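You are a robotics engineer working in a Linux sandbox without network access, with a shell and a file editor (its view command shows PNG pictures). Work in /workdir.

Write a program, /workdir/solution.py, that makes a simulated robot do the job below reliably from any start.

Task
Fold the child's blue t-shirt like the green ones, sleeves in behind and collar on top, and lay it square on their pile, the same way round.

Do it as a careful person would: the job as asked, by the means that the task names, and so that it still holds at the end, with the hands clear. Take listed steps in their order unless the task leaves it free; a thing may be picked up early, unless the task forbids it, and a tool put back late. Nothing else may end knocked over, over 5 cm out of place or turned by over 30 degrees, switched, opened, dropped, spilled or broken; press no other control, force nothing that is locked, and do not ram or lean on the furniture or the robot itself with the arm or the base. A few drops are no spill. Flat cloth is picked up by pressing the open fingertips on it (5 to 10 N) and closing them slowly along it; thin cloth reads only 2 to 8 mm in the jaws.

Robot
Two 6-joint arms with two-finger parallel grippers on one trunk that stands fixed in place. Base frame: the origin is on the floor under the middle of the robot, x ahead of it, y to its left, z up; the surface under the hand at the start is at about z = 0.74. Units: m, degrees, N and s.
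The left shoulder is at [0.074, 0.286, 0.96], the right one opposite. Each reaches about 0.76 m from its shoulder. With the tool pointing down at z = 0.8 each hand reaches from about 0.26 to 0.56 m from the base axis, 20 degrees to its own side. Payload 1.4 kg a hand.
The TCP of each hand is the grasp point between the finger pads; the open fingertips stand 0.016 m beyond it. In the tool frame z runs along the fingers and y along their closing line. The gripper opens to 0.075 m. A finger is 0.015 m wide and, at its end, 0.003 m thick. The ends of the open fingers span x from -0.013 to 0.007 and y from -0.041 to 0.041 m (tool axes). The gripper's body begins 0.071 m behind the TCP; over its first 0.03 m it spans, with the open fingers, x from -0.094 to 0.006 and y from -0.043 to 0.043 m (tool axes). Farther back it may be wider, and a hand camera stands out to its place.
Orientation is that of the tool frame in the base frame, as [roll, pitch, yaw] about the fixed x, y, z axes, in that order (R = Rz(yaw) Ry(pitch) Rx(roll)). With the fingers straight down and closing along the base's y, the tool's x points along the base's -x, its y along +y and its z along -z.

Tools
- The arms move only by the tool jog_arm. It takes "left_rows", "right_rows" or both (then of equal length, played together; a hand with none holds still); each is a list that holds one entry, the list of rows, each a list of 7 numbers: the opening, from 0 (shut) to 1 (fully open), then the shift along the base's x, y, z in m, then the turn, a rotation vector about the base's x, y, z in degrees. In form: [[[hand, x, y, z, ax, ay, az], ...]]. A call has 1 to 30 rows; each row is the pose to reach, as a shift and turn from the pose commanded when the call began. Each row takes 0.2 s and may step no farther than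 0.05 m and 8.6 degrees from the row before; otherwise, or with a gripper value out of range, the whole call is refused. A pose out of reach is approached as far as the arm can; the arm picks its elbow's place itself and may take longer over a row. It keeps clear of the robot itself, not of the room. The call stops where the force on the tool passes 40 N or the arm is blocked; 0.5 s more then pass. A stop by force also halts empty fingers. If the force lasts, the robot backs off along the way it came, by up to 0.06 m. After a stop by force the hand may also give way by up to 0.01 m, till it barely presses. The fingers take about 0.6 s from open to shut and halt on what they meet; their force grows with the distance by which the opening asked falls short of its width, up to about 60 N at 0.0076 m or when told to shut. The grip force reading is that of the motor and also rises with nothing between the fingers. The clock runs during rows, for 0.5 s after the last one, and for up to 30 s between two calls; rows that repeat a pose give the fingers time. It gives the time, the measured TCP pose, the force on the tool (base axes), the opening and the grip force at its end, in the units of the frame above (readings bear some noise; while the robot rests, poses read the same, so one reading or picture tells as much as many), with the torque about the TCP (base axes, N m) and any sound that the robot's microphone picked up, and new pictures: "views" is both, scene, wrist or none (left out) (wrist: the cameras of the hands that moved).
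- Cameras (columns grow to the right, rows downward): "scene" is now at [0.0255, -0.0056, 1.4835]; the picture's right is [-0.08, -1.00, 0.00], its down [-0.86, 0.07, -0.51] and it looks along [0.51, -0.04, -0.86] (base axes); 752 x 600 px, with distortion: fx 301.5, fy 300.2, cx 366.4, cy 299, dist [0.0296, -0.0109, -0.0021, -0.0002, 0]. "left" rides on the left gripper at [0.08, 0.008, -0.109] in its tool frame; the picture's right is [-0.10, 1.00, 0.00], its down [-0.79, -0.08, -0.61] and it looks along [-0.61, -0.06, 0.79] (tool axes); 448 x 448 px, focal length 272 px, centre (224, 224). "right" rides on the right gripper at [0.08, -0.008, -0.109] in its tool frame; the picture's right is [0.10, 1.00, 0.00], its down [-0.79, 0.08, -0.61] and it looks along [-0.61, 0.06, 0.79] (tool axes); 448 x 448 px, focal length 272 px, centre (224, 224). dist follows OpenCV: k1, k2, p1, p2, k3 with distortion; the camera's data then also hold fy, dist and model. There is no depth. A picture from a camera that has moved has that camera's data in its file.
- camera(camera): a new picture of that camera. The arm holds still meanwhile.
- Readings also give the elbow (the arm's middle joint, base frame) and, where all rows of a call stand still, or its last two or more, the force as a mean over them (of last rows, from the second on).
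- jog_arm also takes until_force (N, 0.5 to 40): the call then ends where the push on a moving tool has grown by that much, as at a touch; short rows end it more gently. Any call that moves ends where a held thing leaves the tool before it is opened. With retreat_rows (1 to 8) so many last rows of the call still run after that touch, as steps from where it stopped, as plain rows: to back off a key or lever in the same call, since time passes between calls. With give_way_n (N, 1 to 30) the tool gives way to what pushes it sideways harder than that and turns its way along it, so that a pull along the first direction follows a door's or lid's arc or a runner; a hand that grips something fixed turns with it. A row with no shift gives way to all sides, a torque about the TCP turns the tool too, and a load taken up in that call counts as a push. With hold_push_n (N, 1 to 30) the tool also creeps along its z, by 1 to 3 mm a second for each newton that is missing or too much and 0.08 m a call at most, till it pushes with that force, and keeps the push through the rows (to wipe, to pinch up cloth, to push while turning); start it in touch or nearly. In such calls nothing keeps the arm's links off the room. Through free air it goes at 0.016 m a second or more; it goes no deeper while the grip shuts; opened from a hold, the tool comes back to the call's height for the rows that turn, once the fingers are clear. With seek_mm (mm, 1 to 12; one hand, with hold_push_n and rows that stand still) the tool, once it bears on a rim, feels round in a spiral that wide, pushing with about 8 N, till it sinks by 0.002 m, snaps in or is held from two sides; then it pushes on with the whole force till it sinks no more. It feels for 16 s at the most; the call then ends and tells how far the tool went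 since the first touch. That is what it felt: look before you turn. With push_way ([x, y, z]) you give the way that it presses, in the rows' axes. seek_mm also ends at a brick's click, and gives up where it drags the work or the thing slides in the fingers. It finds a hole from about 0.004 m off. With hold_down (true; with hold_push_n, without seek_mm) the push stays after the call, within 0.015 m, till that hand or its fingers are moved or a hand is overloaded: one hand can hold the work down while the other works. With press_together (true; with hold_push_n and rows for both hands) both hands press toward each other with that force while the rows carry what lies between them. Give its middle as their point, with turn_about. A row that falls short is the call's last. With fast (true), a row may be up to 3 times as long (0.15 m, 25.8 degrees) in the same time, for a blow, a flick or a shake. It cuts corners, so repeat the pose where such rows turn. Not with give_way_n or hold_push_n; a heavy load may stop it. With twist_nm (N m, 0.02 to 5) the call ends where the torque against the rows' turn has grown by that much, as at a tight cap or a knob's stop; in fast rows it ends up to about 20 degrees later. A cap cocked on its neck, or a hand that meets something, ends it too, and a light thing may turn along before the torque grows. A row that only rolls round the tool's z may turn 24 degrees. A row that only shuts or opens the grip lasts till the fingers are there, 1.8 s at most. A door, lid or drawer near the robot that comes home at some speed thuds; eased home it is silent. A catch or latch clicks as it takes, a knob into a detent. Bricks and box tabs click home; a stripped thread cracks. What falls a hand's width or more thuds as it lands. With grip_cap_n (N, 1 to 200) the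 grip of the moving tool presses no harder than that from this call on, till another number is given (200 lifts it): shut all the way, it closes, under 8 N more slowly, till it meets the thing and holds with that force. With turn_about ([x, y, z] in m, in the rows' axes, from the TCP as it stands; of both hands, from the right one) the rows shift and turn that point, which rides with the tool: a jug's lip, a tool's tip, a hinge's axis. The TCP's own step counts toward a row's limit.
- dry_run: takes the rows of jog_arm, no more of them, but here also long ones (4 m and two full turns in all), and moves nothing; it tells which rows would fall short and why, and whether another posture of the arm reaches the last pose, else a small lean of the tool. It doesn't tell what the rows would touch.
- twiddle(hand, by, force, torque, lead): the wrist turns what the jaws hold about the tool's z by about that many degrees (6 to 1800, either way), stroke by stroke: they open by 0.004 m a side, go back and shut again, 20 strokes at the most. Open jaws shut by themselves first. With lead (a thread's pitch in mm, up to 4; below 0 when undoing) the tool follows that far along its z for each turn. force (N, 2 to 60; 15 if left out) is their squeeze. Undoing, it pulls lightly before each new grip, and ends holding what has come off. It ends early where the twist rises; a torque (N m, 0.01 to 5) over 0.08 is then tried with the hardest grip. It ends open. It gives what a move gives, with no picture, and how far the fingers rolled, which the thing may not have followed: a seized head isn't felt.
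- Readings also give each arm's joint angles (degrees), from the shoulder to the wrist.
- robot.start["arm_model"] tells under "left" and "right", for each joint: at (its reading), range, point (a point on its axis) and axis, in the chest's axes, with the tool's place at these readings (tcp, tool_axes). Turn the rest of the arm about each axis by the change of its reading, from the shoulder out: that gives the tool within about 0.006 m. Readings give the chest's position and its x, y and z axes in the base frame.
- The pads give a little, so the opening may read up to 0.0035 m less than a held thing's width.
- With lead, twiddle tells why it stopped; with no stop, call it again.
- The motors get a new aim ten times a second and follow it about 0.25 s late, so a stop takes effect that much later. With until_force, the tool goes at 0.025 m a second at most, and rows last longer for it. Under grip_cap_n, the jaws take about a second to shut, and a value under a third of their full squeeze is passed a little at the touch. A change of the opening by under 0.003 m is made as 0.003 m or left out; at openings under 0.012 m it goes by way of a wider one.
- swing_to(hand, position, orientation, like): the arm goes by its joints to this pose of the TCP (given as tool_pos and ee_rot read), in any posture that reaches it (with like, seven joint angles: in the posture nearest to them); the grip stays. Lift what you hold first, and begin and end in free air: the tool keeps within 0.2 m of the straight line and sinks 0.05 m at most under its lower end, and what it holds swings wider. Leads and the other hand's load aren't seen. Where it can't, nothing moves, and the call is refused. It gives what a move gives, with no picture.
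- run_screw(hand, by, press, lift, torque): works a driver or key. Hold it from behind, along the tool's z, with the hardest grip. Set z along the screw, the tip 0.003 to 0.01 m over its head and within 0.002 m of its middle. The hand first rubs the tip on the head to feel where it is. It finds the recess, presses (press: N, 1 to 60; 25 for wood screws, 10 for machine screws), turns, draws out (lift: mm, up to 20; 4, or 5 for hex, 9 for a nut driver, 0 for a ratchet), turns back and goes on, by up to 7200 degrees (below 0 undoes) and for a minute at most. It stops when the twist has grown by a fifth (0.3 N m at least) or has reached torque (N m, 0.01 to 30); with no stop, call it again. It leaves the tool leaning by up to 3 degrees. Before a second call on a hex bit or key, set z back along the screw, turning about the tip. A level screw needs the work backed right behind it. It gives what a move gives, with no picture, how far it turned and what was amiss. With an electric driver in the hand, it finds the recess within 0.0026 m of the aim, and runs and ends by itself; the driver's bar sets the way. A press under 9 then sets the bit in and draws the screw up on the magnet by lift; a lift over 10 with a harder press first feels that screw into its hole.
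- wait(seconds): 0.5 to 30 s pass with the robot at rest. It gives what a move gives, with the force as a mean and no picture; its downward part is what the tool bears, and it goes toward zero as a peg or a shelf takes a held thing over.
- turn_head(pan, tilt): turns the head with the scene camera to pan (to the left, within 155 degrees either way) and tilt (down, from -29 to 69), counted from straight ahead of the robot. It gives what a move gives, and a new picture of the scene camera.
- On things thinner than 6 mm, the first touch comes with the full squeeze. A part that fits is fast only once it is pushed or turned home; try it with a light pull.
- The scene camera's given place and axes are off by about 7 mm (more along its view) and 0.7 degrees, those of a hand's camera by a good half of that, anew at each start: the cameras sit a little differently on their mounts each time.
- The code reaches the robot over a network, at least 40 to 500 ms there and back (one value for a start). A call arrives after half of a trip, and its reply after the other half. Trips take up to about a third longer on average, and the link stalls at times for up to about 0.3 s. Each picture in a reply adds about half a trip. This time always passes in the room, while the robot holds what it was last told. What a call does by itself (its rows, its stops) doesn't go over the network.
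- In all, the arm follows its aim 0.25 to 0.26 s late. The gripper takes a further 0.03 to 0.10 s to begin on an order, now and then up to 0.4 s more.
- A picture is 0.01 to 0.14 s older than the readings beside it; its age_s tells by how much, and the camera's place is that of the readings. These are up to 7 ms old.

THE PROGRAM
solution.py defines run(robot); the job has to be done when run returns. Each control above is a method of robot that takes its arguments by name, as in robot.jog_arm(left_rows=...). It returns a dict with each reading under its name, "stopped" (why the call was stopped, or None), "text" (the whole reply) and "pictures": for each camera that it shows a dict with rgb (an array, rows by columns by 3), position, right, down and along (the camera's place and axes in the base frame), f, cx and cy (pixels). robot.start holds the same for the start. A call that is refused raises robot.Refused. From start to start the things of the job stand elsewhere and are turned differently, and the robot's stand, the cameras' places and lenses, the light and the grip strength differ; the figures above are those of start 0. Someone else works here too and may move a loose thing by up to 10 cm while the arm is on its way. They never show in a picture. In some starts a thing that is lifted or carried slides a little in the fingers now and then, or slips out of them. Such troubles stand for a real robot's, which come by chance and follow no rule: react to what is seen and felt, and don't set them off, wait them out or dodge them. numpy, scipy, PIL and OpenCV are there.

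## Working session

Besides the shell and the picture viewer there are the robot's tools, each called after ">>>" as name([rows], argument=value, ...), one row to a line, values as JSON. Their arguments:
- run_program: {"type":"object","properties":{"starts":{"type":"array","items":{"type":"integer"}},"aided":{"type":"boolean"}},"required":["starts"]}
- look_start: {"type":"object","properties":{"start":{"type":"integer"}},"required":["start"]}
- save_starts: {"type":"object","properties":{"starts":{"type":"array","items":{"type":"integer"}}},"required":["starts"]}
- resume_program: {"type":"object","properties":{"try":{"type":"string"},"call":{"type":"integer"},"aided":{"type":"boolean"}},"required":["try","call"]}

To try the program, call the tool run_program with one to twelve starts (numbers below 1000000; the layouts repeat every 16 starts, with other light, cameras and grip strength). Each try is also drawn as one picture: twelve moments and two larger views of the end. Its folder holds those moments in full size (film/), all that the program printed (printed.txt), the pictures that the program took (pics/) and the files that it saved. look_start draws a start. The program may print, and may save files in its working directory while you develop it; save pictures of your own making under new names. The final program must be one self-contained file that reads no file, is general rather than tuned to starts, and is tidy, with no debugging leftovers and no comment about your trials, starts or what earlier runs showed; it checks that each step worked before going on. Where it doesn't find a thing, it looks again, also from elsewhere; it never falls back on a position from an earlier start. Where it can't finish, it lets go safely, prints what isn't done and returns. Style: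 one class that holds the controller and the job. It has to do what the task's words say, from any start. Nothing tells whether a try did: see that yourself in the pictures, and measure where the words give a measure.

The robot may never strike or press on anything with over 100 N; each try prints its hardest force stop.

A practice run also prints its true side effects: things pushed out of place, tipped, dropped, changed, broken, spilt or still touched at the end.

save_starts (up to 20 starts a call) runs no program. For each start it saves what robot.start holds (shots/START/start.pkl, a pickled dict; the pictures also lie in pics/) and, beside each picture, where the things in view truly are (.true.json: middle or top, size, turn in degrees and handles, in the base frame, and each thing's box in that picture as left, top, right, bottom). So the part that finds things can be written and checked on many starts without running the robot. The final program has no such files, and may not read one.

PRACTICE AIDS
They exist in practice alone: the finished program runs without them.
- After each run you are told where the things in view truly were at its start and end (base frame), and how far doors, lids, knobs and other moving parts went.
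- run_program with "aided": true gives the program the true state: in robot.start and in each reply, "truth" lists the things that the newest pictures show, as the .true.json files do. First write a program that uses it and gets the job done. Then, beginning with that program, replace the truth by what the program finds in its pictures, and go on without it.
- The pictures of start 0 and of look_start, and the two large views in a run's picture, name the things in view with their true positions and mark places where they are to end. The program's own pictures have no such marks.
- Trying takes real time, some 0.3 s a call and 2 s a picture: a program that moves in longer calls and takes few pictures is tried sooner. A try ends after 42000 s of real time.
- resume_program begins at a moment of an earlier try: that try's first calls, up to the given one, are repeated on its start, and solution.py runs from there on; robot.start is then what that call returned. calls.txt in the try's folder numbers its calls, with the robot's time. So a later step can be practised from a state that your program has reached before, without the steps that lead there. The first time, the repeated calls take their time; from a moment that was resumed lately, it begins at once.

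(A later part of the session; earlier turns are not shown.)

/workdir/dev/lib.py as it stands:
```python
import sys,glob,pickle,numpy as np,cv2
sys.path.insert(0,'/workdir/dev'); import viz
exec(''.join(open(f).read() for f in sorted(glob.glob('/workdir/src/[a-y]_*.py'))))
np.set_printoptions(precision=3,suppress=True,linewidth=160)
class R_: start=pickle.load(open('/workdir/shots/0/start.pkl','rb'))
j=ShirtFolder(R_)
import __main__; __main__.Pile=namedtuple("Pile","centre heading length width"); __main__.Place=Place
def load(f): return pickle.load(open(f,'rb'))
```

>>> run_program(starts=[161,165,177,181,157,163,164,156,160,151,153,150], aided=true)

```text
start 161: the program ran to its end; ended at 732 s after 318 calls; force stops 0; side effects: guest pile was pushed out of place; picture: runs/054_start161/film.png
truly, at the start (base frame, m): blue t-shirt middle [0.412, -0.279, 0.766], its own corners (two of the hem, then the upper outer ends) [[0.421, -0.296, 0.741], [0.435, -0.23, 0.741], [0.443, -0.189, 0.745], [0.412, -0.378, 0.741]], the middle of its top edge [0.49, -0.194, 0.741], 24% lying open; folded green t-shirt middle [0.137, -0.625, 0.771], turned -134.0 degrees; folded green t-shirt middle [0.138, -0.622, 0.75], turned -137.0 degrees
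truly, at the end (base frame, m): blue t-shirt middle [0.408, -0.34, 0.798], its own corners (two of the hem, then the upper outer ends) [[0.477, -0.294, 0.788], [0.483, -0.294, 0.794], [0.42, -0.364, 0.799], [0.379, -0.348, 0.787]], the middle of its top edge [0.497, -0.26, 0.788], 27% lying open; folded green t-shirt middle [0.418, -0.336, 0.771], turned -51.0 degrees; folded green t-shirt middle [0.418, -0.339, 0.75], turned -53.0 degrees

start 165: the program ran to its end; ended at 646 s after 298 calls; force stops 0; side effects: guest pile was pushed out of place; picture: runs/054_start165/film.png
truly, at the start (base frame, m): blue t-shirt middle [0.461, 0.237, 0.766], its own corners (two of the hem, then the upper outer ends) [[0.477, 0.247, 0.741], [0.411, 0.257, 0.741], [0.369, 0.263, 0.745], [0.56, 0.242, 0.741]], the middle of its top edge [0.372, 0.31, 0.741], 24% lying open
truly, at the end (base frame, m): blue t-shirt middle [0.575, 0.179, 0.747], its own corners (two of the hem, then the upper outer ends) [[0.343, 0.28, 0.743], [0.391, 0.03, 0.755], [0.57, 0.028, 0.755], [0.596, 0.357, 0.765]], the middle of its top edge [0.724, 0.234, 0.762], 76% lying open; folded green t-shirt middle [0.5, 0.592, 0.771], turned -107.0 degrees; folded green t-shirt middle [0.495, 0.594, 0.75], turned -110.0 degrees

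start 177: the program ran to its end; ended at 627 s after 258 calls; force stops 0; side effects: none; picture: runs/054_start177/film.png
truly, at the start (base frame, m): blue t-shirt middle [0.412, -0.279, 0.766], its own corners (two of the hem, then the upper outer ends) [[0.421, -0.296, 0.741], [0.435, -0.23, 0.741], [0.443, -0.189, 0.745], [0.412, -0.378, 0.741]], the middle of its top edge [0.49, -0.194, 0.741], 24% lying open; folded green t-shirt middle [0.137, -0.625, 0.771], turned -134.0 degrees; folded green t-shirt middle [0.138, -0.622, 0.75], turned -137.0 degrees
truly, at the end (base frame, m): blue t-shirt middle [0.554, -0.235, 0.747], its own corners (two of the hem, then the upper outer ends) [[0.347, -0.07, 0.743], [0.374, -0.331, 0.742], [0.646, -0.393, 0.741], [0.535, -0.091, 0.755]], the middle of its top edge [0.714, -0.28, 0.747], 75% lying open; folded green t-shirt middle [0.137, -0.625, 0.771], turned -134.0 degrees; folded green t-shirt middle [0.138, -0.622, 0.75], turned -137.0 degrees

start 181: the program ran to its end; ended at 632 s after 277 calls; force stops 0; side effects: guest pile was pushed out of place; picture: runs/054_start181/film.png
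truly, at the start (base frame, m): blue t-shirt middle [0.461, 0.237, 0.766], its own corners (two of the hem, then the upper outer ends) [[0.477, 0.247, 0.741], [0.411, 0.257, 0.741], [0.369, 0.263, 0.745], [0.56, 0.242, 0.741]], the middle of its top edge [0.372, 0.31, 0.741], 24% lying open; folded green t-shirt middle [0.667, -0.056, 0.771], turned -16.0 degrees
truly, at the end (base frame, m): blue t-shirt middle [0.443, 0.216, 0.753], its own corners (two of the hem, then the upper outer ends) [[0.598, 0.11, 0.742], [0.348, 0.065, 0.742], [0.275, 0.325, 0.745], [0.584, 0.21, 0.741]], the middle of its top edge [0.413, 0.16, 0.741], 42% lying open; folded green t-shirt middle [0.489, 0.601, 0.771], turned -119.0 degrees; folded green t-shirt middle [0.477, 0.612, 0.75], turned -116.0 degrees

start 157: the program ran to its end; ended at 694 s after 327 calls; force stops 0; side effects: guest pile was pushed out of place; picture: runs/054_start157/film.png
truly, at the start (base frame, m): blue t-shirt middle [0.436, 0.221, 0.766], its own corners (two of the hem, then the upper outer ends) [[0.451, 0.21, 0.741], [0.434, 0.275, 0.741], [0.423, 0.316, 0.745], [0.478, 0.132, 0.741]], the middle of its top edge [0.468, 0.332, 0.741], 24% lying open; folded green t-shirt middle [0.538, -0.224, 0.771], turned -66.0 degrees; folded green t-shirt middle [0.535, -0.222, 0.75], turned -69.0 degrees
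truly, at the end (base frame, m): blue t-shirt middle [0.643, 0.009, 0.757], its own corners (two of the hem, then the upper outer ends) [[0.689, -0.004, 0.745], [0.698, -0.023, 0.749], [0.656, -0.081, 0.752], [0.684, 0.092, 0.741]], the middle of its top edge [0.706, -0.012, 0.771], 27% lying open; folded green t-shirt middle [0.412, -0.409, 0.771], turned -97.0 degrees; folded green t-shirt middle [0.41, -0.408, 0.75], turned -99.0 degrees

start 163: the program ran to its end; ended at 406 s after 194 calls; force stops 0; side effects: none; picture: runs/054_start163/film.png
truly, at the start (base frame, m): blue t-shirt middle [0.488, 0.094, 0.766], its own corners (two of the hem, then the upper outer ends) [[0.507, 0.095, 0.741], [0.452, 0.134, 0.741], [0.418, 0.158, 0.745], [0.579, 0.054, 0.741]], the middle of its top edge [0.441, 0.199, 0.741], 24% lying open; folded green t-shirt middle [0.537, -0.32, 0.771], turned -96.0 degrees; folded green t-shirt middle [0.536, -0.322, 0.75], turned -98.0 degrees
truly, at the end (base frame, m): blue t-shirt middle [0.505, -0.305, 0.796], its own corners (two of the hem, then the upper outer ends) [[0.556, -0.331, 0.791], [0.581, -0.3, 0.792], [0.548, -0.3, 0.8], [0.538, -0.335, 0.809]], the middle of its top edge [0.616, -0.34, 0.783], 29% lying open; folded green t-shirt middle [0.519, -0.315, 0.771], turned -109.0 degrees

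start 164: the program ran to its end; ended at 561 s after 247 calls; force stops 0; side effects: none; picture: runs/054_start164/film.png
truly, at the start (base frame, m): blue t-shirt middle [0.497, 0.095, 0.766], its own corners (two of the hem, then the upper outer ends) [[0.516, 0.095, 0.741], [0.462, 0.136, 0.741], [0.429, 0.161, 0.745], [0.586, 0.051, 0.741]], the middle of its top edge [0.453, 0.201, 0.741], 24% lying open; folded green t-shirt middle [0.49, -0.297, 0.771], turned -93.0 degrees; folded green t-shirt middle [0.488, -0.296, 0.75], turned -96.0 degrees
truly, at the end (base frame, m): blue t-shirt middle [0.446, -0.294, 0.797], its own corners (two of the hem, then the upper outer ends) [[0.51, -0.323, 0.789], [0.502, -0.329, 0.802], [0.48, -0.28, 0.797], [0.459, -0.317, 0.816]], the middle of its top edge [0.553, -0.336, 0.785], 27% lying open; folded green t-shirt middle [0.471, -0.294, 0.771], turned -107.0 degrees; folded green t-shirt middle [0.469, -0.295, 0.75], turned -107.0 degrees

start 156: the program ran to its end; ended at 718 s after 317 calls; force stops 0; side effects: guest pile was pushed out of place; picture: runs/054_start156/film.png
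truly, at the start (base frame, m): blue t-shirt middle [0.433, -0.046, 0.766], its own corners (two of the hem, then the upper outer ends) [[0.452, -0.049, 0.741], [0.407, 0.0, 0.741], [0.378, 0.031, 0.745], [0.513, -0.105, 0.741]], the middle of its top edge [0.409, 0.066, 0.741], 24% lying open; folded green t-shirt middle [0.536, -0.441, 0.771], turned -117.0 degrees
truly, at the end (base frame, m): blue t-shirt middle [0.36, -0.009, 0.796], its own corners (two of the hem, then the upper outer ends) [[0.428, -0.014, 0.788], [0.429, -0.017, 0.796], [0.424, 0.014, 0.796], [0.363, 0.008, 0.796]], the middle of its top edge [0.472, 0.022, 0.783], 29% lying open

start 160: the program ran to its end; ended at 729 s after 334 calls; force stops 0; side effects: none; picture: runs/054_start160/film.png
truly, at the start (base frame, m): blue t-shirt middle [0.461, -0.023, 0.766], its own corners (two of the hem, then the upper outer ends) [[0.478, -0.031, 0.741], [0.449, 0.029, 0.741], [0.431, 0.067, 0.745], [0.52, -0.102, 0.741]], the middle of its top edge [0.471, 0.092, 0.741], 24% lying open; folded green t-shirt middle [0.497, -0.509, 0.771], turned -76.0 degrees; folded green t-shirt middle [0.496, -0.5, 0.75], turned -78.0 degrees
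truly, at the end (base frame, m): blue t-shirt middle [0.474, -0.514, 0.797], its own corners (two of the hem, then the upper outer ends) [[0.548, -0.498, 0.795], [0.539, -0.511, 0.8], [0.533, -0.58, 0.795], [0.486, -0.489, 0.792]], the middle of its top edge [0.583, -0.469, 0.783], 27% lying open; folded green t-shirt middle [0.498, -0.508, 0.771], turned -76.0 degrees; folded green t-shirt middle [0.499, -0.498, 0.75], turned -77.0 degrees

start 151: the program ran to its end; ended at 363 s after 195 calls; force stops 0; side effects: none; picture: runs/054_start151/film.png
truly, at the start (base frame, m): blue t-shirt middle [0.445, -0.035, 0.766], its own corners (two of the hem, then the upper outer ends) [[0.462, -0.044, 0.741], [0.435, 0.018, 0.741], [0.417, 0.056, 0.745], [0.503, -0.116, 0.741]], the middle of its top edge [0.458, 0.079, 0.741], 24% lying open; folded green t-shirt middle [0.48, -0.357, 0.771], turned -86.0 degrees; folded green t-shirt middle [0.481, -0.352, 0.75], turned -89.0 degrees
truly, at the end (base frame, m): blue t-shirt middle [0.452, -0.36, 0.796], its own corners (two of the hem, then the upper outer ends) [[0.517, -0.384, 0.787], [0.517, -0.342, 0.795], [0.503, -0.377, 0.793], [0.506, -0.393, 0.804]], the middle of its top edge [0.563, -0.321, 0.783], 27% lying open; folded green t-shirt middle [0.468, -0.359, 0.771], turned -82.0 degrees; folded green t-shirt middle [0.467, -0.349, 0.75], turned -83.0 degrees

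start 153: the program ran to its end; ended at 370 s after 188 calls; force stops 0; side effects: none; picture: runs/054_start153/film.png
truly, at the start (base frame, m): blue t-shirt middle [0.454, -0.022, 0.766], its own corners (two of the hem, then the upper outer ends) [[0.472, -0.027, 0.741], [0.432, 0.027, 0.741], [0.407, 0.06, 0.745], [0.527, -0.089, 0.741]], the middle of its top edge [0.442, 0.092, 0.741], 24% lying open; folded green t-shirt middle [0.462, -0.37, 0.771], turned -86.0 degrees; folded green t-shirt middle [0.462, -0.365, 0.75], turned -89.0 degrees
truly, at the end (base frame, m): blue t-shirt middle [0.441, -0.363, 0.796], its own corners (two of the hem, then the upper outer ends) [[0.528, -0.344, 0.799], [0.504, -0.341, 0.797], [0.485, -0.349, 0.801], [0.433, -0.355, 0.786]], the middle of its top edge [0.552, -0.32, 0.783], 29% lying open; folded green t-shirt middle [0.456, -0.367, 0.771], turned -82.0 degrees; folded green t-shirt middle [0.456, -0.358, 0.75], turned -84.0 degrees

start 150: the program ran to its end; ended at 439 s after 204 calls; force stops 0; side effects: none; picture: runs/054_start150/film.png
truly, at the start (base frame, m): blue t-shirt middle [0.497, -0.086, 0.766], its own corners (two of the hem, then the upper outer ends) [[0.516, -0.085, 0.741], [0.461, -0.046, 0.741], [0.427, -0.022, 0.745], [0.588, -0.126, 0.741]], the middle of its top edge [0.45, 0.019, 0.741], 24% lying open; folded green t-shirt middle [0.505, -0.413, 0.771], turned -108.0 degrees; folded green t-shirt middle [0.503, -0.409, 0.75], turned -110.0 degrees
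truly, at the end (base frame, m): blue t-shirt middle [0.464, -0.418, 0.795], its own corners (two of the hem, then the upper outer ends) [[0.529, -0.438, 0.79], [0.511, -0.46, 0.797], [0.516, -0.42, 0.794], [0.496, -0.344, 0.79]], the middle of its top edge [0.573, -0.446, 0.783], 28% lying open; folded green t-shirt middle [0.484, -0.417, 0.771], turned -104.0 degrees; folded green t-shirt middle [0.481, -0.422, 0.75], turned -101.0 degrees
```

```bash
cd /workdir; grep -H "^FLAW\|^MISPL\|^ATTEMPT\|FOLD_SIDES  None\|FOLD_COLLAR  None\|STACK  False\|Traceback" runs/054_*/log.txt | sed 's/runs.054_start//; s/.log.txt//' | awk -F: '{if($1!=p)printf "\n%s: ",$1; p=$1; split($2,a," "); printf "%s %s | ",substr(a[1],1,6),substr(a[2],1,4)}'; echo; python dev/turns.py 054 | cut -c1-170
```

```text
150: FLAW 0.74 | MISPLA 0.72 | FLAW 0.61 | MISPLA 1.01 | ATTEMP 0.81 | MISPLA 1.01 | 
151: FLAW 0.62 | MISPLA 0.60 | FLAW 0.67 | MISPLA 0.97 | ATTEMP 0.77 | MISPLA 0.95 | 
153: FLAW 0.67 | MISPLA 0.61 | FLAW 0.69 | MISPLA 1.08 | ATTEMP 0.86 | MISPLA 1.09 | 
156: FLAW 0.72 | MISPLA 0.95 | FLAW 0.93 | ATTEMP None | FLAW 0.64 | MISPLA 0.87 | FLAW 0.99 | ATTEMP None | 
157: FLAW 0.97 | MISPLA 0.95 | FLAW 1.24 | ATTEMP None | FLAW 1.28 | ATTEMP None | 
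160: FLAW 0.79 | MISPLA 0.48 | FLAW 1.00 | ATTEMP None | FLAW 0.76 | MISPLA 0.80 | FLAW 0.64 | MISPLA 0.98 | ATTEMP 0.80 | MISPLA 0.97 | 
161: FLAW 1.32 | ATTEMP None | FLAW 0.70 | MISPLA 0.59 | FLAW 1.04 | ATTEMP None | 
163: FLAW 0.71 | MISPLA 0.55 | FLAW 0.80 | MISPLA 0.98 | ATTEMP 0.80 | MISPLA 1.00 | 
164: FLAW 0.84 | MISPLA 0.65 | FLAW 0.86 | MISPLA 0.81 | ATTEMP 0.86 | MISPLA 0.79 | 
165: FLAW 1.20 | ATTEMP None | 
177: FLAW 1.29 | ATTEMP None | 
181: FLAW 1.28 | ATTEMP None | 
== 054_start150
101.5 p1 open 0.24 x0 [40,3,63,-12] ns[5,4] p[2.8,2.4] h[2.8,2.4] away -> None
137.9 p27 open 0.82 x0 [30,5,42,-21] hh[0,1] p[3.2,3.2] h[3.2,3.2] turned turned -> turned
167.3 p31 open 0.49 x0 [62,-3,33,-7] hh[2,3] p[2.8,3.2] h[2.8,3.2] away -> laid
438.1 p35 open 0.96 [0.50] pfold_o[2.1] pfold_o[2.4] pfold_o[3.2] pfold_o[2.8] pfold_c[2.4,7.7] slide_pile pdraw_o[7.7,7.7] push_pile -> ATTEMPT 0.8147873699366756
== 054_start151
95.1 p1 open 0.24 slide_pile x0 [43,10,53,-14] ns[4,4] p[4.7,2.7] h[4.6,2.5] away -> None
130.3 p29 open 0.79 x0 [29,7,42,-20] hh[1,1] p[4.0,4.0] h[3.8,4.0] turned turned -> turned
154.6 p33 open 0.49 x0 [62,-2,32,-6] hh[3,3] p[4.4,3.8] h[4.4,3.6] away -> laid
178.2 p37 open 0.87 [1.60] x0 [48,20,48,-19] ss[10,6] p[3.0,2.5] h[2.9,2.3] away -> None
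205.7 p40 open 0.65 x0 [45,15,44,-15] hh[1,1] p[2.9,3.6] h[2.7,3.6] away -> laid
362.2 p44 open 0.97 [0.55] pfold_o[3.2] pfold_o[2.3] pfold_o[2.7] pfold_o[2.5] pfold_c[5.3,4.9] slide_pile pdraw_o[8.4,7.2] push_pile -> ATTEMPT 0.778891242309793
== 054_start153
98.7 p1 open 0.24 x0 [40,10,56,-11] ns[4,4] p[6.5,3.1] h[3.4,2.9] away -> None
135.3 p27 open 0.83 x0 [30,7,43,-20] hh[0,1] p[2.5,2.5] h[2.5,2.5] turned turned -> turned
160.5 p31 open 0.5 x0 [63,0,32,-7] hh[3,3] p[2.3,2.2] h[2.3,2.0] away -> laid
184.5 p35 open 0.9 [1.49] x0 [48,21,46,-18] ss[9,4] p[3.1,3.6] h[2.9,3.4] away -> None
214.0 p38 open 0.64 x0 [44,15,44,-15] hh[1,0] p[2.5,3.1] h[2.5,3.1] away -> laid
369.0 p42 open 0.97 [0.92] pfold_o[2.3] pfold_o[2.5] pfold_o[2.3] pfold_o[2.3] pfold_c[2.9,3.1] slide_pile pdraw_o[7.7,5.0] push_pile -> ATTEMPT 0.868862870621568
== 054_start156
105.6 p1 open 0.24 x0 [36,8,55,-12] ns[5,4] p[2.6,5.5] h[2.4,2.9] away -> None
144.6 p27 open 0.83 x0 [27,5,41,-22] hh[0,0] p[2.4,2.9] h[2.4,2.6] turned turned -> turned
175.7 p31 open 0.46 x0 [62,0,33,-6] hh[6,3] p[2.9,3.6] h[2.9,3.4] away -> laid
206.6 p35 open 0.89 [1.63] x0 [51,21,49,-17] ss[9,4] p[2.9,3.4] h[2.9,3.4] away -> None
237.8 p38 open 0.64 x0 [44,15,45,-15] hh[1,1] p[2.4,2.9] h[2.4,2.9] away -> laid
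368.3 p42 open 0.9 [0.65] pfold_o[2.9] pfold_o[1.9] pfold_o[2.6] pfold_o[2.4] pfold_c[2.4,3.4] slide_pile pdraw_o[7.9,5.8] -> ATTEMPT None
415.6 p62 open 0.28 push_pile pdrag_i[0.0] -> None
438.5 p68 open 0.28 pdrag_i[7.9] dg[7.4] -> None
465.4 p71 open 0.29 x0 [54,21,43,-7] sh[15,1] p[0.0,2.9] -> None
496.7 p74 open 0.29 x0 [49,21,51,-7] ns[14,1] p[3.1,2.4] h[2.9,2.4] away -> None
523.4 p77 open 0.37 x0 [54,19,72,-17] hs[10,0] p[2.4,2.4] h[2.4,2.4] away -> None
550.5 p80 open 0.66 x0 [45,13,68,-14] hs[9,8] p[2.6,5.5] h[2.6,5.5] away -> None
581.0 p83 open 0.68 x0 [44,16,42,-14] hh[0,1] p[2.2,2.4] h[1.9,2.4] away -> laid
715.8 p87 open 0.95 [0.52] pfold_o[2.4] pfold_o[2.2] pfold_o[2.4] pfold_o[3.1] pfold_c[2.2,3.1] slide_pile pdraw_o[8.4,7.4] -> ATTEMPT None
== 054_start157
113.6 p1 open 0.24 slide_pile x0 [43,36,43,12] ns[5,5] p[4.2,4.6] h[4.0,4.2] away -> None
145.0 p29 open 0.52 x5 [52,-18,73,-17] hh[8,14] p[4.0,4.4] h[4.0,2.9] away -> None
171.7 p32 open 0.49 x0 [24,5,62,-8] ss[1,12] p[2.4,2.0] h[2.2,2.0] away -> None
196.2 p35 open 0.52 x0 [73,17,54,-26] ss[2,1] p[0.0,3.3] -> None
222.7 p38 open 0.52 x0 [72,17,62,-25] ss[1,9] p[2.4,2.6] h[2.4,2.6] away -> None
260.0 p41 open 0.67 x0 [40,10,43,-20] hh[1,1] p[3.3,2.9] h[3.3,2.9] turned turned -> turned
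284.8 p45 open 0.44 x0 [61,1,32,-5] hh[2,2] p[2.2,4.4] h[2.2,3.7] away -> laid
311.6 p49 open 0.91 [1.74] x0 [46,17,48,-20] ss[6,3] p[2.4,3.7] h[2.4,3.5] away -> None
340.7 p52 open 0.65 x0 [45,15,44,-16] hh[0,1] p[2.9,2.6] h[2.0,2.6] away -> laid
469.0 p56 open 0.94 [0.71] pfold_o[2.2] pfold_o[2.2] pfold_o[3.3] pfold_o[4.0] pfold_c[2.4,4.8] slide_pile pdraw_o[8.6,6.4] -> ATTEMPT None
525.6 p76 open 0.3 push_pile pdrag_i[6.8] dg[6.6] -> None
545.1 p82 open 0.27 x0 [60,19,48,-11] ss[7,1] p[0.0,3.5] -> None
572.3 p85 open 0.27 x0 [58,19,44,-6] sh[6,4] p[3.3,3.1] h[3.1,2.9] away -> None
601.9 p88 open 0.58 x0 [45,20,45,-8] hh[2,1] p[3.7,2.6] h[3.5,2.6] away -> laid
692.1 p92 open 0.89 [0.73] pfold_o[3.3] pfold_o[0.9] pfold_o[1.8] pfold_o[4.0] pfold_c[3.7,4.4] -> ATTEMPT None
== 054_start160
91.3 p1 open 0.24 x0 [43,11,55,-12] ns[4,4] p[4.6,2.1] h[4.3,2.0] away -> None
127.5 p27 open 0.81 x0 [30,8,40,-20] hh[1,1] p[3.5,3.4] h[3.4,3.2] turned turned -> turned
157.3 p31 open 0.44 x0 [61,-2,32,-6] hh[0,2] p[2.5,4.3] h[2.5,4.1] away -> laid
186.0 p35 open 0.85 [1.57] x0 [40,24,47,-20] ss[1,5] p[2.2,2.4] h[2.2,2.4] away -> None
214.7 p38 open 0.68 x0 [39,10,42,-16] hh[1,3] p[2.7,2.2] h[2.7,2.2] away -> laid
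248.1 p42 open 0.92 [1.17] x0 [45,16,38,-25] ss[9,0] p[4.2,4.2] h[4.1,3.9] away -> None
275.7 p45 open 0.68 x0 [45,22,41,-6] hh[1,2] p[2.2,3.6] h[2.2,3.5] away -> laid
397.6 p49 open 0.93 [0.87] pfold_o[2.2] pfold_o[4.1] pfold_o[2.2] pfold_o[2.2] pfold_c[2.7,4.8] slide_pile pdraw_o[6.4,7.1] -> ATTEMPT None
450.4 p69 open 0.28 push_pile pdrag_i[6.3] dg[5.9] -> None
478.7 p75 open 0.25 x0 [43,6,50,-20] ss[0,12] p[2.7,6.6] h[2.7,4.5] away -> None
505.6 p78 open 0.31 x0 [66,13,56,-16] sh[4,8] p[2.0,2.2] h[1.7,2.2] away -> None
530.9 p81 open 0.66 x0 [70,15,36,-11] ss[2,1] p[4.8,2.4] h[4.6,2.2] away -> None
559.6 p84 open 0.68 x0 [42,20,39,-10] hh[0,0] p[3.2,2.7] h[2.9,2.5] away -> laid
728.3 p88 open 0.99 [0.54] pfold_o[2.2] pfold_o[2.7] pfold_o[2.5] pfold_o[2.4] pfold_c[2.2,4.8] slide_pile pdraw_o[8.5,7.8] push_pile -> ATTEMPT 0.8098471299832066
== 054_start161
121.1 p1 open 0.24 x0 [47,-15,41,-40] ns[5,2] p[3.3,5.3] h[3.2,5.0] away -> None
158.0 p29 open 0.72 x0 [40,-12,35,-37] sh[5,1] p[2.7,3.4] h[2.5,3.4] away -> None
202.3 p33 open 0.76 x0 [34,-29,53,-46] sh[9,2] p[4.3,1.9] h[4.3,1.9] h[4.2,1.8] away -> None
243.4 p37 open 0.75 x0 [63,-6,29,-32] ss[6,1] p[4.5,3.4] h[4.3,3.2] away -> None
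281.8 p41 open 0.69 x0 [34,-12,47,-41] hh[1,2] p[1.9,1.9] h[1.9,1.9] away -> laid
373.8 p46 open 0.95 [0.46] pfold_o[3.7] pfold_o[3.2] pfold_o[1.9] pfold_o[4.0] pfold_c[3.3,2.5] -> ATTEMPT None
418.0 p60 open 0.28 x0 [46,-16,72,-23] sh[10,9] p[4.5,1.6] h[4.0,1.5] away -> None
457.2 p65 open 0.47 x0 [50,-26,62,-39] hs[9,0] p[3.4,2.2] h[3.4,1.9] away -> None
501.3 p69 open 0.85 x8 [33,-25,59,-42] sn[10,6] p[2.2,2.2] h[2.1,1.9] h[2.1,1.9] away -> None
541.0 p73 open 0.67 x0 [37,-9,37,-39] hh[1,1] p[2.1,2.7] h[2.1,2.7] away -> laid
730.2 p78 open 0.96 [0.51] pfold_o[3.7] pfold_o[3.0] pfold_o[2.2] pfold_o[2.5] pfold_c[5.8,2.9] slide_pile pdraw_o[8.3,3.0] -> ATTEMPT None
== 054_start163
108.8 p1 open 0.24 slide_pile x0 [40,20,61,8] ns[4,4] p[5.0,5.0] h[3.2,3.0] away -> None
145.2 p29 open 0.79 x0 [31,6,42,-20] hh[1,0] p[3.0,3.7] h[3.0,2.5] turned turned -> turned
170.9 p33 open 0.5 x0 [63,-4,34,-8] hh[0,2] p[2.7,5.3] h[2.7,3.0] away -> laid
405.3 p37 open 0.92 [0.87] pfold_o[2.5] pfold_o[2.7] pfold_o[4.0] pfold_o[4.0] pfold_c[3.0,4.5] slide_pile pdraw_o[8.3,7.5] push_pile -> ATTEMPT 0.8089047965637641
== 054_start164
123.6 p1 open 0.24 slide_pile x0 [41,21,56,1] ns[4,5] p[4.2,4.8] h[2.5,4.2] away -> None
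154.8 p29 open 0.62 x0 [55,19,42,-13] sh[1,1] p[2.8,4.2] h[2.5,2.5] away -> None
182.9 p32 open 0.97 x0 [76,18,36,-5] ss[1,10] p[1.7,3.6] h[1.7,3.4] away -> None
225.6 p35 open 0.72 x0 [39,8,47,-20] hh[0,1] p[2.8,2.2] h[2.8,2.0] turned turned -> turned
252.9 p39 open 0.52 x0 [61,-3,34,-10] hh[2,0] p[4.8,2.8] h[2.8,2.8] away -> laid
285.5 p43 open 0.92 [1.61] x0 [32,6,47,-18] ns[5,10] p[5.3,3.6] h[2.8,3.4] away -> None
315.8 p46 open 0.77 x0 [33,4,48,-22] hh[1,1] p[3.1,2.5] h[2.2,2.5] away -> laid
559.3 p50 open 0.92 [0.74] pfold_o[2.5] pfold_o[2.5] pfold_o[2.5] pfold_o[2.5] pfold_c[5.3,2.8] slide_pile pdraw_o[5.6,6.7] push_pile -> ATTEMPT 0.86271214
== 054_start165
150.3 p1 open 0.24 slide_pile x0 [46,49,31,25] sn[3,4] p[3.2,3.5] h[3.2,3.5] away -> None
185.5 p35 open 0.78 x0 [55,40,33,23] hh[3,1] p[3.8,2.4] h[3.5,2.4] h[3.2,2.4] away -> laid
215.3 p39 open 0.71 [3.11] x0 [55,38,33,4] ss[7,1] p[6.6,2.4] h[5.9,2.4] h[4.2,2.4] away -> None
236.1 p42 open 0.6 x0 [60,44,41,19] hh[1,1] p[0.0,2.4] -> None
270.9 p45 open 0.6 x0 [60,44,41,20] hh[1,1] p[2.1,3.2] h[1.8,3.2] h[1.8,3.2] away -> laid
301.3 p49 open 0.81 [2.37] x0 [56,42,32,3] ss[4,1] p[3.5,2.4] h[3.2,2.4] h[3.2,2.4] away -> None
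338.1 p52 open 0.68 x0 [51,42,39,14] hh[1,1] p[2.8,2.8] h[2.8,2.8] h[2.8,2.8] away -> laid
364.4 p56 open 0.7 [2.27] x0 [64,38,33,7] ss[7,1] p[2.8,2.8] h[2.8,2.4] away -> None
393.2 p59 open 0.68 x0 [52,42,38,15] hh[1,1] p[2.8,2.8] h[2.8,2.8] away -> laid
488.4 p63 open 0.9 [0.49] pfold_o[0.0] pfold_o[2.1] pfold_o[2.4] pfold_o[3.5] pfold_o[2.4] pfold_c[3.2,6.6] -> ATTEMPT None
518.1 p78 open 0.26 x0 [74,23,50,15] hs[8,10] p[3.2,7.3] h[3.2,6.6] away -> None
551.0 p82 open 0.49 x0 [60,28,38,17] sh[7,1] p[3.2,2.4] h[2.8,2.4] away -> None
587.4 p85 open 0.76 x0 [37,8,65,-1] hh[1,1] p[3.2,2.1] h[3.2,2.1] turned turned -> turned
613.2 p89 open 0.52 x0 [63,13,35,5] hh[2,1] p[1.8,3.5] h[1.8,3.2] away -> laid
645.7 p93 open 0.91 [1.58] x0 [32,30,41,2] ns[6,6] p[2.4,3.2] h[2.4,2.8] away -> None
== 054_start177
137.6 p1 open 0.24 x0 [47,-15,43,-41] ns[5,4] p[2.5,2.8] h[2.5,2.8] away -> None
192.3 p29 open 0.83 x0 [30,-32,52,-48] hh[1,1] p[2.5,3.1] h[2.2,2.8] h[2.2,2.8] turned turned -> turned
232.3 p34 open 0.47 x0 [36,-5,61,-10] hh[2,4] p[5.9,2.2] h[5.6,2.0] away -> laid
271.8 p39 open 0.84 [1.58] x0 [41,-10,36,-40] sn[6,5] p[2.2,2.2] h[2.2,2.2] away -> None
316.6 p43 open 0.83 x0 [36,-7,35,-37] hh[1,1] p[2.2,2.5] h[2.2,2.5] away -> laid
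418.0 p48 open 0.95 [0.54] pfold_o[2.2] pfold_o[2.2] pfold_o[2.8] pfold_o[2.5] pfold_c[1.7,3.4] -> ATTEMPT None
461.0 p62 open 0.26 x0 [47,-18,73,-24] ss[10,10] p[3.9,1.7] h[3.6,1.1] away -> None
501.8 p67 open 0.43 x0 [37,-22,64,-38] hs[1,2] p[2.8,2.2] h[2.8,2.2] away -> None
548.2 p71 open 0.91 x0 [59,0,32,-8] hh[3,1] p[2.5,2.2] h[2.5,2.2] turned turned -> turned
587.8 p76 open 0.44 x0 [38,-7,64,-14] hh[0,1] p[2.5,2.8] h[2.2,2.8] away -> laid
627.2 p81 open 0.89 [2.79] x0 [39,-11,34,-40] sn[6,5] p[2.8,2.5] h[2.8,2.5] away -> None
== 054_start181
160.8 p1 open 0.24 slide_pile x0 [45,49,31,25] sn[3,4] p[3.6,3.1] h[3.6,2.9] away -> None
197.6 p35 open 0.75 x0 [57,40,34,23] hh[2,0] p[2.9,3.2] h[2.6,3.1] h[2.4,3.1] away -> laid
218.1 p39 open 0.77 [2.53] x0 [62,41,32,5] ss[5,1] p[0.0,2.6] -> None
248.9 p42 open 0.77 x0 [61,40,41,5] ss[5,10] p[4.9,3.6] h[4.4,3.6] h[4.4,3.6] away -> None
283.7 p45 open 0.63 x0 [55,40,43,11] hh[2,0] p[3.1,2.7] h[3.1,2.7] away -> laid
402.6 p49 open 0.91 [0.80] pfold_o[0.0] pfold_o[2.7] pfold_o[2.4] pfold_o[2.7] pfold_o[2.7] pfold_c[2.4,3.1] -> ATTEMPT None
434.6 p64 open 0.27 x0 [74,18,48,15] hs[5,11] p[2.4,3.2] h[2.0,3.2] away -> None
467.9 p68 open 0.25 x2 [73,27,50,19] hh[5,4] p[1.5,2.0] h[1.5,1.9] away -> None
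497.4 p71 open 0.51 x0 [66,36,45,19] ss[1,1] p[3.1,6.3] h[2.7,4.3] away -> None
525.5 p74 open 0.49 x2 [44,0,65,-3] hh[2,1] p[5.4,2.6] h[3.2,2.6] away -> None
558.9 p77 open 0.57 x12 [59,33,35,25] sn[5,2] p[4.9,5.3] h[3.4,4.9] away -> None
591.3 p80 open 0.68 x0 [76,24,45,4] ss[8,1] p[2.2,2.6] h[2.0,2.4] away -> None
631.7 p83 open 0.8 x0 [49,40,36,14] hh[2,1] p[2.2,3.1] h[2.2,3.1] turned turned -> turned
```

```bash
cd /workdir && python dev/routes.py B 054; python dev/heads.py B 054
```

```text
054_161_80 B [ 0.6  0.1 -0.4 -0.3  0.4  0.1] sl 0.238 0.241 F0.70 M0.59 F1.04
054_164_51 B [ 0.9  0.5 -0.4  0.1  0.2  0.1] sl 0.177 0.231 F0.84 M0.65 F0.86 M0.81
054_165_40 B [1.6 2.  2.2 3.5 1.6 0.9] sl 0.207 0.159 
054_177_50 B [ 0.6  0.4 -0.2 -0.6  0.4  0.2] sl 0.248 0.191 F1.29
054_181_40 B [1.4 2.2 1.2 2.8 0.8 0.4] sl 0.231 0.184 

054_156 88 B line 87 body 0.13 [-128, -126] off [10, 8] ['2.2', '2.4'] 0.52
054_157 57 B line 89 body 0.11 [-131, -132] off [3, 13] ['2.9', '2.6'] 0.71
054_157 93 B line 90 body 0.15 [-126, -130] off [16, 10] ['3.7', '2.6'] 0.73
054_160 43 B line 97 body 0.18 [-138, -115] off [5, 35] ['2.7', '2.2'] 1.17
054_160 50 B line 83 body 0.18 [-116, -122] off [9, 19] ['2.2', '3.6'] 0.87
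054_160 89 B line 85 body 0.17 [-121, -137] off [9, 5] ['3.2', '2.7'] 0.54
054_161 48 B line 112 body 0.16 [-138, -74] off [12, 19] ['1.9', '1.9'] 0.46
054_161 80 B line 89 body 0.36 [-140, -97] off [13, 18] ['2.1', '2.7'] 0.51
054_164 51 B line 119 body 0.35 [-132, -94] off [10, 16] ['3.1', '2.5'] 0.74
054_165 40 B line 41 body 0.35 [170, -131] off [14, 18] ['3.8', '2.4'] 3.11
054_165 50 B line 53 body 0.15 [159, -131] off [19, 10] ['2.1', '3.2'] 2.37
054_165 57 B line 68 body 0.17 [146, -125] off [10, 10] ['2.8', '2.8'] 2.27
054_165 64 B line 64 body 0.16 [-70, -131] off [11, 11] ['2.8', '2.8'] 0.49
054_177 50 B line 89 body 0.36 [-161, -99] off [2, 16] ['2.2', '2.5'] 0.54
054_181 40 B line 39 body 0.33 [171, -133] off [7, 16] ['2.9', '3.2'] 2.53
054_181 50 B line 69 body 0.12 [-79, -129] off [2, 9] ['3.1', '2.7'] 0.80
```

View /workdir/tmp/r.png

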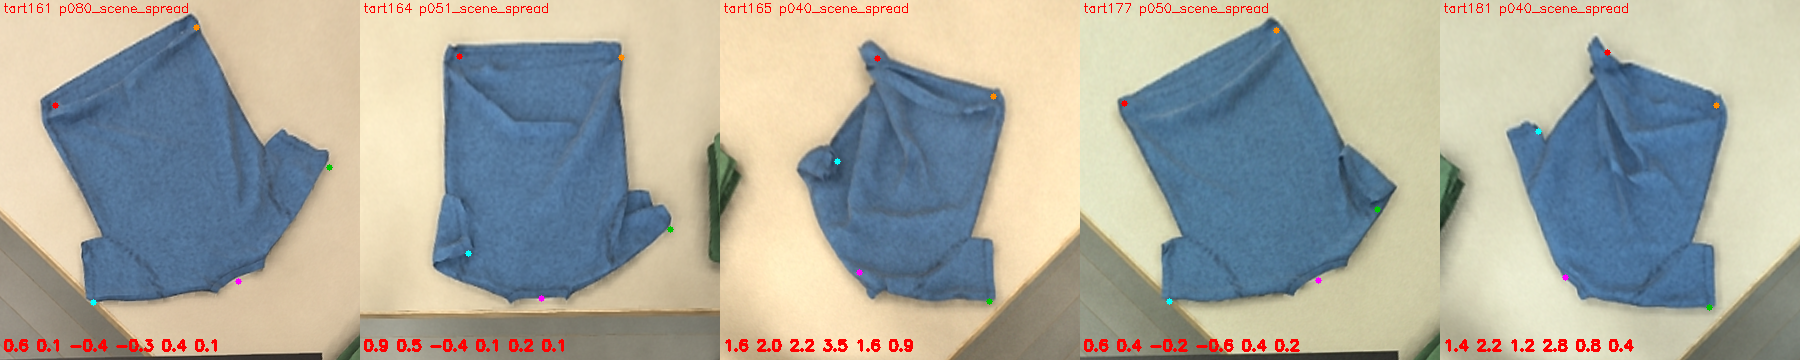

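```bash
cd /workdir && cat dev/parts.py; python dev/parts.py 054
```

```text
"""parts.py RUNS: the flaw's parts on table and pile, with sheets"""
import sys,glob,re,inspect; exec(open('/workdir/dev/lib.py').read()); ims=[]
import textwrap
s=open('/workdir/src/f_fold.py').read(); s=textwrap.dedent(s[s.index('    def flaw'):s.index('    def fold(')])
s=s[:s.index('    return max(np.abs')]+'    return np.r_[((bulk + size) / 2 + [0.01, 0.005] - FOLDED)*1000, sticking_out*1000, empty*100, cells[~blue][:, 1].mean()*1000, np.abs(fine - coarse).mean()*1000]\n'
exec(s.replace('def flaw','def parts'))
for run in sys.argv[1:]:
  for d in sorted(glob.glob(f'/workdir/runs/{run}_*')):
    n=None; st=False
    for l in open(d+'/log.txt'):
        if m:=re.match(r'\s+pic(\d+)',l): n=int(m[1])
        if l.startswith('STACK  True'): st=True
        if l.startswith('FOLD_COLLAR'): st=False
        if l.startswith('FLAW') and st is not None:
            for f in glob.glob(f'{d}/p{n:03d}_*'):
                c=j.cam=load(f); z=PILE_TOP if st else TABLE; O=j.outline(c,z+(0.012 if st else 0.018)); h=-78*c['origin'][1]
                p=parts(j,O,h,z); print(d[-12:],n,'pile ' if st else 'table',np.round(p),round(float(j.flaw(O,h,z)),2))
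                ctr=j.rectangle(O)[0]; im=np.ascontiguousarray(j.top_view(c,ctr,0,(0.33,0.33),z+0.012,0.0015).clip(0,255).astype(np.uint8)); cv2.putText(im,d[-12:].replace('start','')+' %.2f'%j.flaw(O,h,z),(3,12),0,.5,(255,0,0),1)
                for k,col in zip(viz.keys(c),viz.COL): cv2.circle(im,tuple(((0.165-(k[:2]-ctr))/0.0015).astype(int)[::-1].tolist()),3,col,-1)
                ims.append(im)
            if st: st=None
viz.sheet(ims,8,'/workdir/tmp/r.png')
054_start150 47 table [-4. -2.  7. 12. -2. 24.] 0.74
054_start150 54 pile  [-7.  8.  5. 12. -5. 19.] 0.62
054_start151 56 table [-10.  -4.   3.  10.  11.  15.] 0.63
054_start151 63 pile  [-8.  5.  6. 11. 12. 15.] 0.68
054_start153 54 table [-9.  6.  4. 14. 12. 15.] 0.68
054_start153 61 pile  [-5. 14.  6. 14. 12. 21.] 0.7
054_start156 54 table [-8.  7.  7. 15. -2. 21.] 0.73
054_start156 61 pile  [-7. 18. 13. 15.  3. 14.] 0.94
054_start156 99 table [-7.  6.  4. 13.  5. 17.] 0.64
054_start156 106 pile  [-5. 20.  9. 14.  6. 18.] 0.99
054_start157 68 table [-1. 10.  6. 12. -2. 31.] 0.97
054_start157 75 pile  [-3. 25. 16. 16.  1. 27.] 1.25
054_start157 104 table [11.  7.  5. 20.  7. 41.] 1.29
054_start160 61 table [-9.  2.  7. 14.  1. 25.] 0.79
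054_start160 68 pile  [-5. 12. 14. 15.  5. 20.] 1.01
054_start160 100 table [-3. -9.  5. 15.  7. 22.] 0.76
054_start160 107 pile  [-7. -0.  5. 11. 12. 21.] 0.65
054_start161 59 table [-17.  27.  11.  22.   5.  29.] 1.33
054_start161 91 table [-5.  7.  5. 13.  5. 22.] 0.7
054_start161 105 pile  [-8. 21.  9. 14. -2. 21.] 1.04
054_start163 49 table [-5.  4.  8. 14.  1. 19.] 0.72
054_start163 56 pile  [-1. 16. 10. 14. -2. 20.] 0.81
054_start164 62 table [-3.  5.  7. 14.  2. 27.] 0.85
054_start164 69 pile  [-7.  3.  4. 10.  1. 28.] 0.86
054_start165 77 table [-17.   8.   4.  24.   2.  24.] 1.21
054_start177 61 table [-17.  12.  11.  26.  -1.  22.] 1.3
054_start181 63 table [-7. 26. 14. 24.  8. 29.] 1.29
```

View /workdir/tmp/r.png

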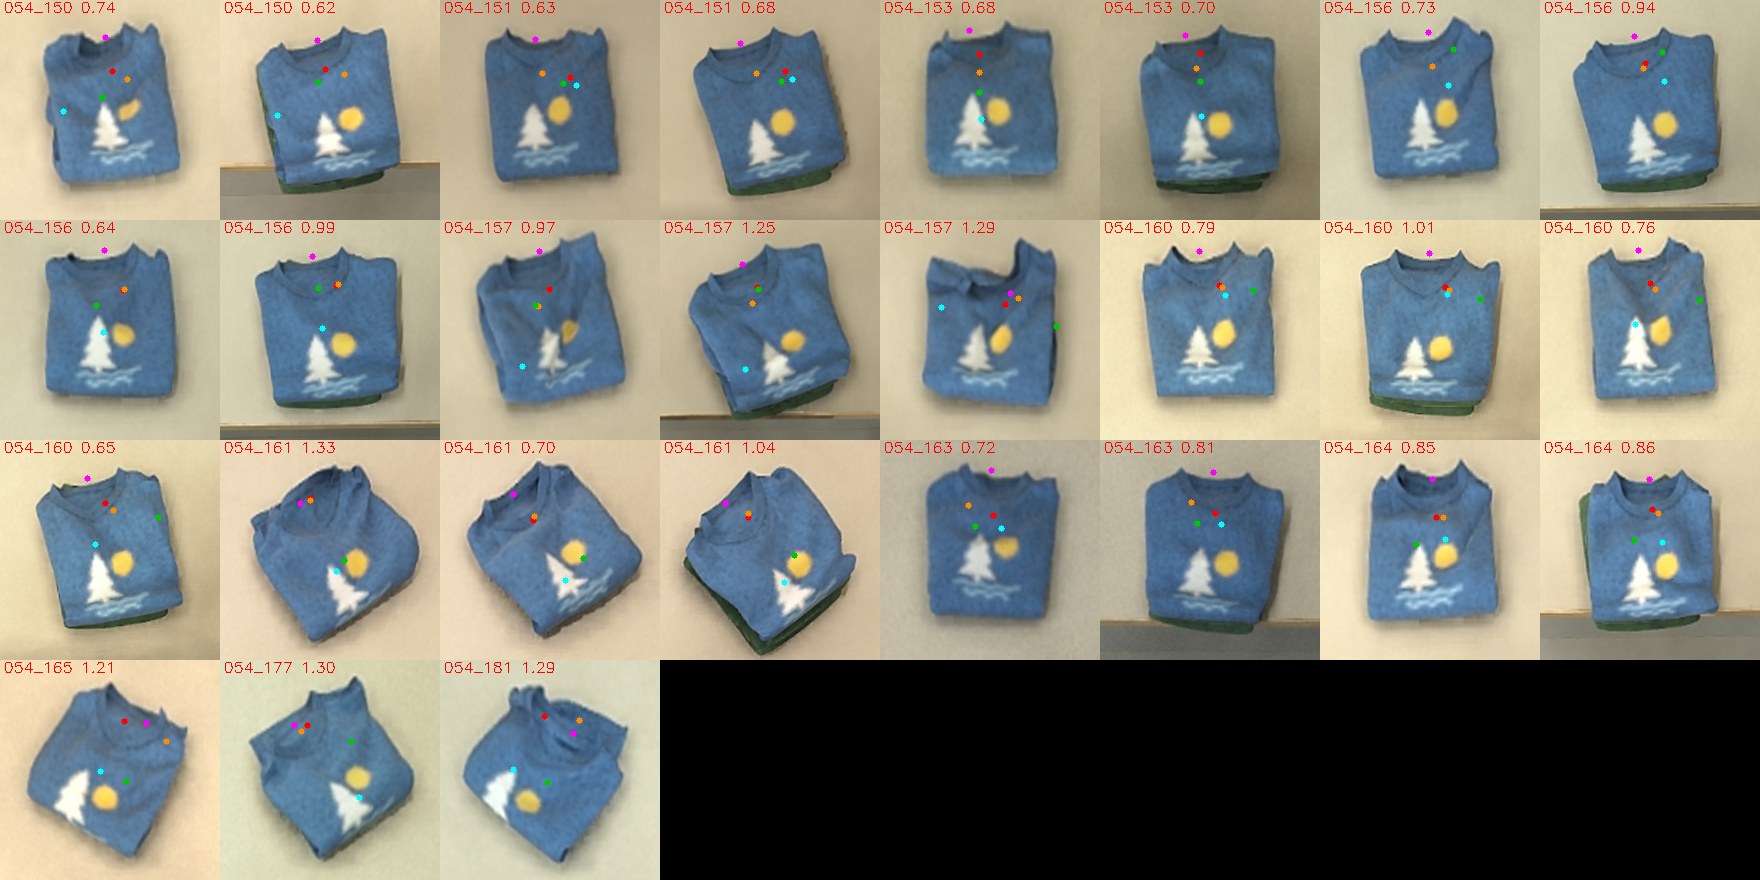

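```bash
cd /workdir && ls runs/054_start177/p05* runs/054_start177/p06[0-2]* runs/054_start165/p07[3-7]* runs/054_start181/p06[0-3]* runs/054_start161/p05[6-9]*; python dev/viz.py 3 440 'runs/054_start177/p058*' 'runs/054_start177/p06[01]*' 'runs/054_start165/p07[4-7]*' 'runs/054_start181/p06[0-3]*'; for s in 177 165 181 161 151; do grep -A1 "fold_collar" runs/054_start$s/log.txt | grep "fold_collar" | head -5 | cut -c1-200; echo; done
```

```text
runs/054_start161/p056_scene_fold_sides.pkl
runs/054_start161/p058_scene_fold_collar.pkl
runs/054_start161/p059_scene_attempt.pkl
runs/054_start165/p074_scene_fold_sides.pkl
runs/054_start165/p076_scene_fold_collar.pkl
runs/054_start165/p077_scene_attempt.pkl
runs/054_start177/p050_scene_spread.pkl
runs/054_start177/p052_scene_fold_sides.pkl
runs/054_start177/p054_scene_fold_sides.pkl
runs/054_start177/p056_scene_fold_sides.pkl
runs/054_start177/p058_scene_fold_sides.pkl
runs/054_start177/p060_scene_fold_collar.pkl
runs/054_start177/p061_scene_attempt.pkl
runs/054_start177/p062_scene_look_around.pkl
runs/054_start181/p060_scene_fold_sides.pkl
runs/054_start181/p062_scene_fold_collar.pkl
runs/054_start181/p063_scene_attempt.pkl
pinch<fold_collar t=402.4 w=2494 |l [ 0.326 -0.3    0.764] e[ 1 -2  4] F[  5 -11  -2] w41.2 |r [ 0.412 -0.43   0.763] e[ 0 -2  3] F[-2  0  1] w41.4
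pinch<fold_collar t=406.1 w=2541 |l [ 0.331 -0.304  0.758] e[ 11 -19  27] F[0 1 3] w1.7 |r [ 0.406 -0.424  0.747] e[ 3  1 10] F[-2  2  3] w3.4
fold_collar<g t=408.4 w=2574 |l [ 0.414 -0.233  0.887] e[ 0 -1 -3] F[-2  6 -2] w1.7 |r [ 0.503 -0.37   0.885] e[-4  2 -5] F[11 -4  1] w3.4
fold_collar<g t=411.9 w=2615 |l [ 0.587 -0.104  0.779] e[-3 -7  4] F[ 8 -6 -2] w1.7 |r [ 0.676 -0.238  0.773] e[-8  0 -2] F[-11   0   2] w3.4
let_go<fold_collar t=418.0 w=2649 |l [0.2   0.55  0.981] e[0 0 1] F[-1 -4 -4] w22.7 |r [ 0.2   -0.548  0.978] e[ 0  2 -2] F[ 0 -1 -4] w22.4

pinch<fold_collar t=474.4 w=3980 |l [0.425 0.347 0.762] e[0 1 2] F[-5 -2  2] w41.6 |r [0.359 0.213 0.764] e[ 3 -1  4] F[ -8 -12   2] w40.9
pinch<fold_collar t=477.4 w=4036 |l [0.419 0.343 0.745] e[ 3 -2  8] F[1 1 3] w3.2 |r [0.361 0.217 0.753] e[11 14 22] F[0 0 3] w6.6
fold_collar<g t=479.6 w=4079 |l [0.493 0.314 0.892] e[-3 -2  2] F[-11  -2  -2] w3.2 |r [0.423 0.175 0.888] e[ 1  1 -2] F[-6 -7 -2] w6.3
fold_collar<g t=482.5 w=4132 |l [0.689 0.234 0.774] e[-2  1 -1] F[14  0 -3] w3.2 |r [0.617 0.095 0.783] e[0 4 8] F[-1 -2  1] w6.3
let_go<fold_collar t=488.4 w=4180 |l [0.201 0.549 0.977] e[ 1 -1 -3] F[2 2 0] w22.0 |r [ 0.201 -0.55   0.981] e[1 0 1] F[-2  5 -3] w22.4

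pinch<fold_collar t=383.2 w=2787 |l [0.445 0.366 0.763] e[0 2 3] F[0 1 2] w41.7 |r [0.358 0.239 0.765] e[3 0 5] F[4 5 0] w41.5
pinch<fold_collar t=386.4 w=2830 |l [0.439 0.361 0.745] e[ 4 -1  9] F[ 0 -1  3] w2.4 |r [0.359 0.243 0.753] e[10 15 22] F[-1 -2  3] w3.1
fold_collar<g t=388.9 w=2866 |l [0.509 0.324 0.888] e[-2  0 -2] F[-2  0 -1] w2.2 |r [0.415 0.188 0.887] e[ 0 -1 -3] F[ 9 12  2] w2.9
fold_collar<g t=392.1 w=2918 |l [0.706 0.218 0.777] e[0 3 2] F[-16   0   3] w2.2 |r [0.608 0.081 0.779] e[-2  1  4] F[-5 -4  2] w2.9
let_go<fold_collar t=402.6 w=3028 |l [0.2   0.55  0.979] e[ 0  0 -1] F[-1 -2 -3] w22.3 |r [ 0.2   -0.549  0.981] e[0 1 1] F[-2  6 -4] w23.0

pinch<fold_collar t=359.1 w=2406 |l [ 0.329 -0.29   0.764] e[3 0 4] F[ 2 -3  1] w40.9 |r [ 0.422 -0.425  0.763] e[ 1 -2  3] F[ 1 -1  1] w40.9
pinch<fold_collar t=362.3 w=2448 |l [ 0.333 -0.294  0.757] e[ 12 -17  27] F[ 1 -3  2] w3.3 |r [ 0.415 -0.42   0.746] e[3 0 9] F[1 0 2] w2.5
fold_collar<g t=364.6 w=2481 |l [ 0.415 -0.222  0.887] e[ 2 -1 -3] F[-5  7 -2] w3.2 |r [ 0.511 -0.362  0.889] e[-3  3 -1] F[12 -4  1] w2.5
fold_collar<g t=367.6 w=2521 |l [ 0.579 -0.093  0.779] e[-1 -3  4] F[-8  5  1] w3.2 |r [ 0.676 -0.234  0.773] e[-5  0 -2] F[-10   1   1] w2.5
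let_go<fold_collar t=373.8 w=2562 |l [0.201 0.55  0.981] e[1 0 1] F[-2 -6 -3] w22.2 |r [ 0.2   -0.55   0.978] e[ 0  0 -2] F[-1  0  0] w22.6

pinch<fold_collar t=272.1 w=2132 |l [0.305 0.122 0.858] e[-2  1  0] F[1 0 2] w41.2 |r [ 0.309 -0.135  0.859] e[-2  0  1] F[-4 -2  0] w41.4
pinch<fold_collar t=273.7 w=2136 |l [0.323 0.06  0.762] e[ 1 -2  2] F[-1  1  2] w41.2 |r [ 0.327 -0.077  0.762] e[1 2 2] F[0 0 2] w41.4
pinch<fold_collar t=276.6 w=2175 |l [0.327 0.056 0.747] e[ 12 -12  10] F[0 0 4] w5.3 |r [ 0.332 -0.074  0.747] e[13 11 10] F[2 1 4] w4.9
fold_collar<g t=279.1 w=2213 |l [0.415 0.067 0.891] e[ 0 -3  1] F[-2  1  0] w3.0 |r [ 0.417 -0.08   0.89 ] e[-3  2  0] F[-2  0 -1] w3.0
fold_collar<g t=282.1 w=2255 |l [0.703 0.08  0.772] e[-5 -3 -3] F[-12   2   1] w3.0 |r [ 0.709 -0.066  0.78 ] e[-3  4  5] F[11  3 -2] w2.9
```

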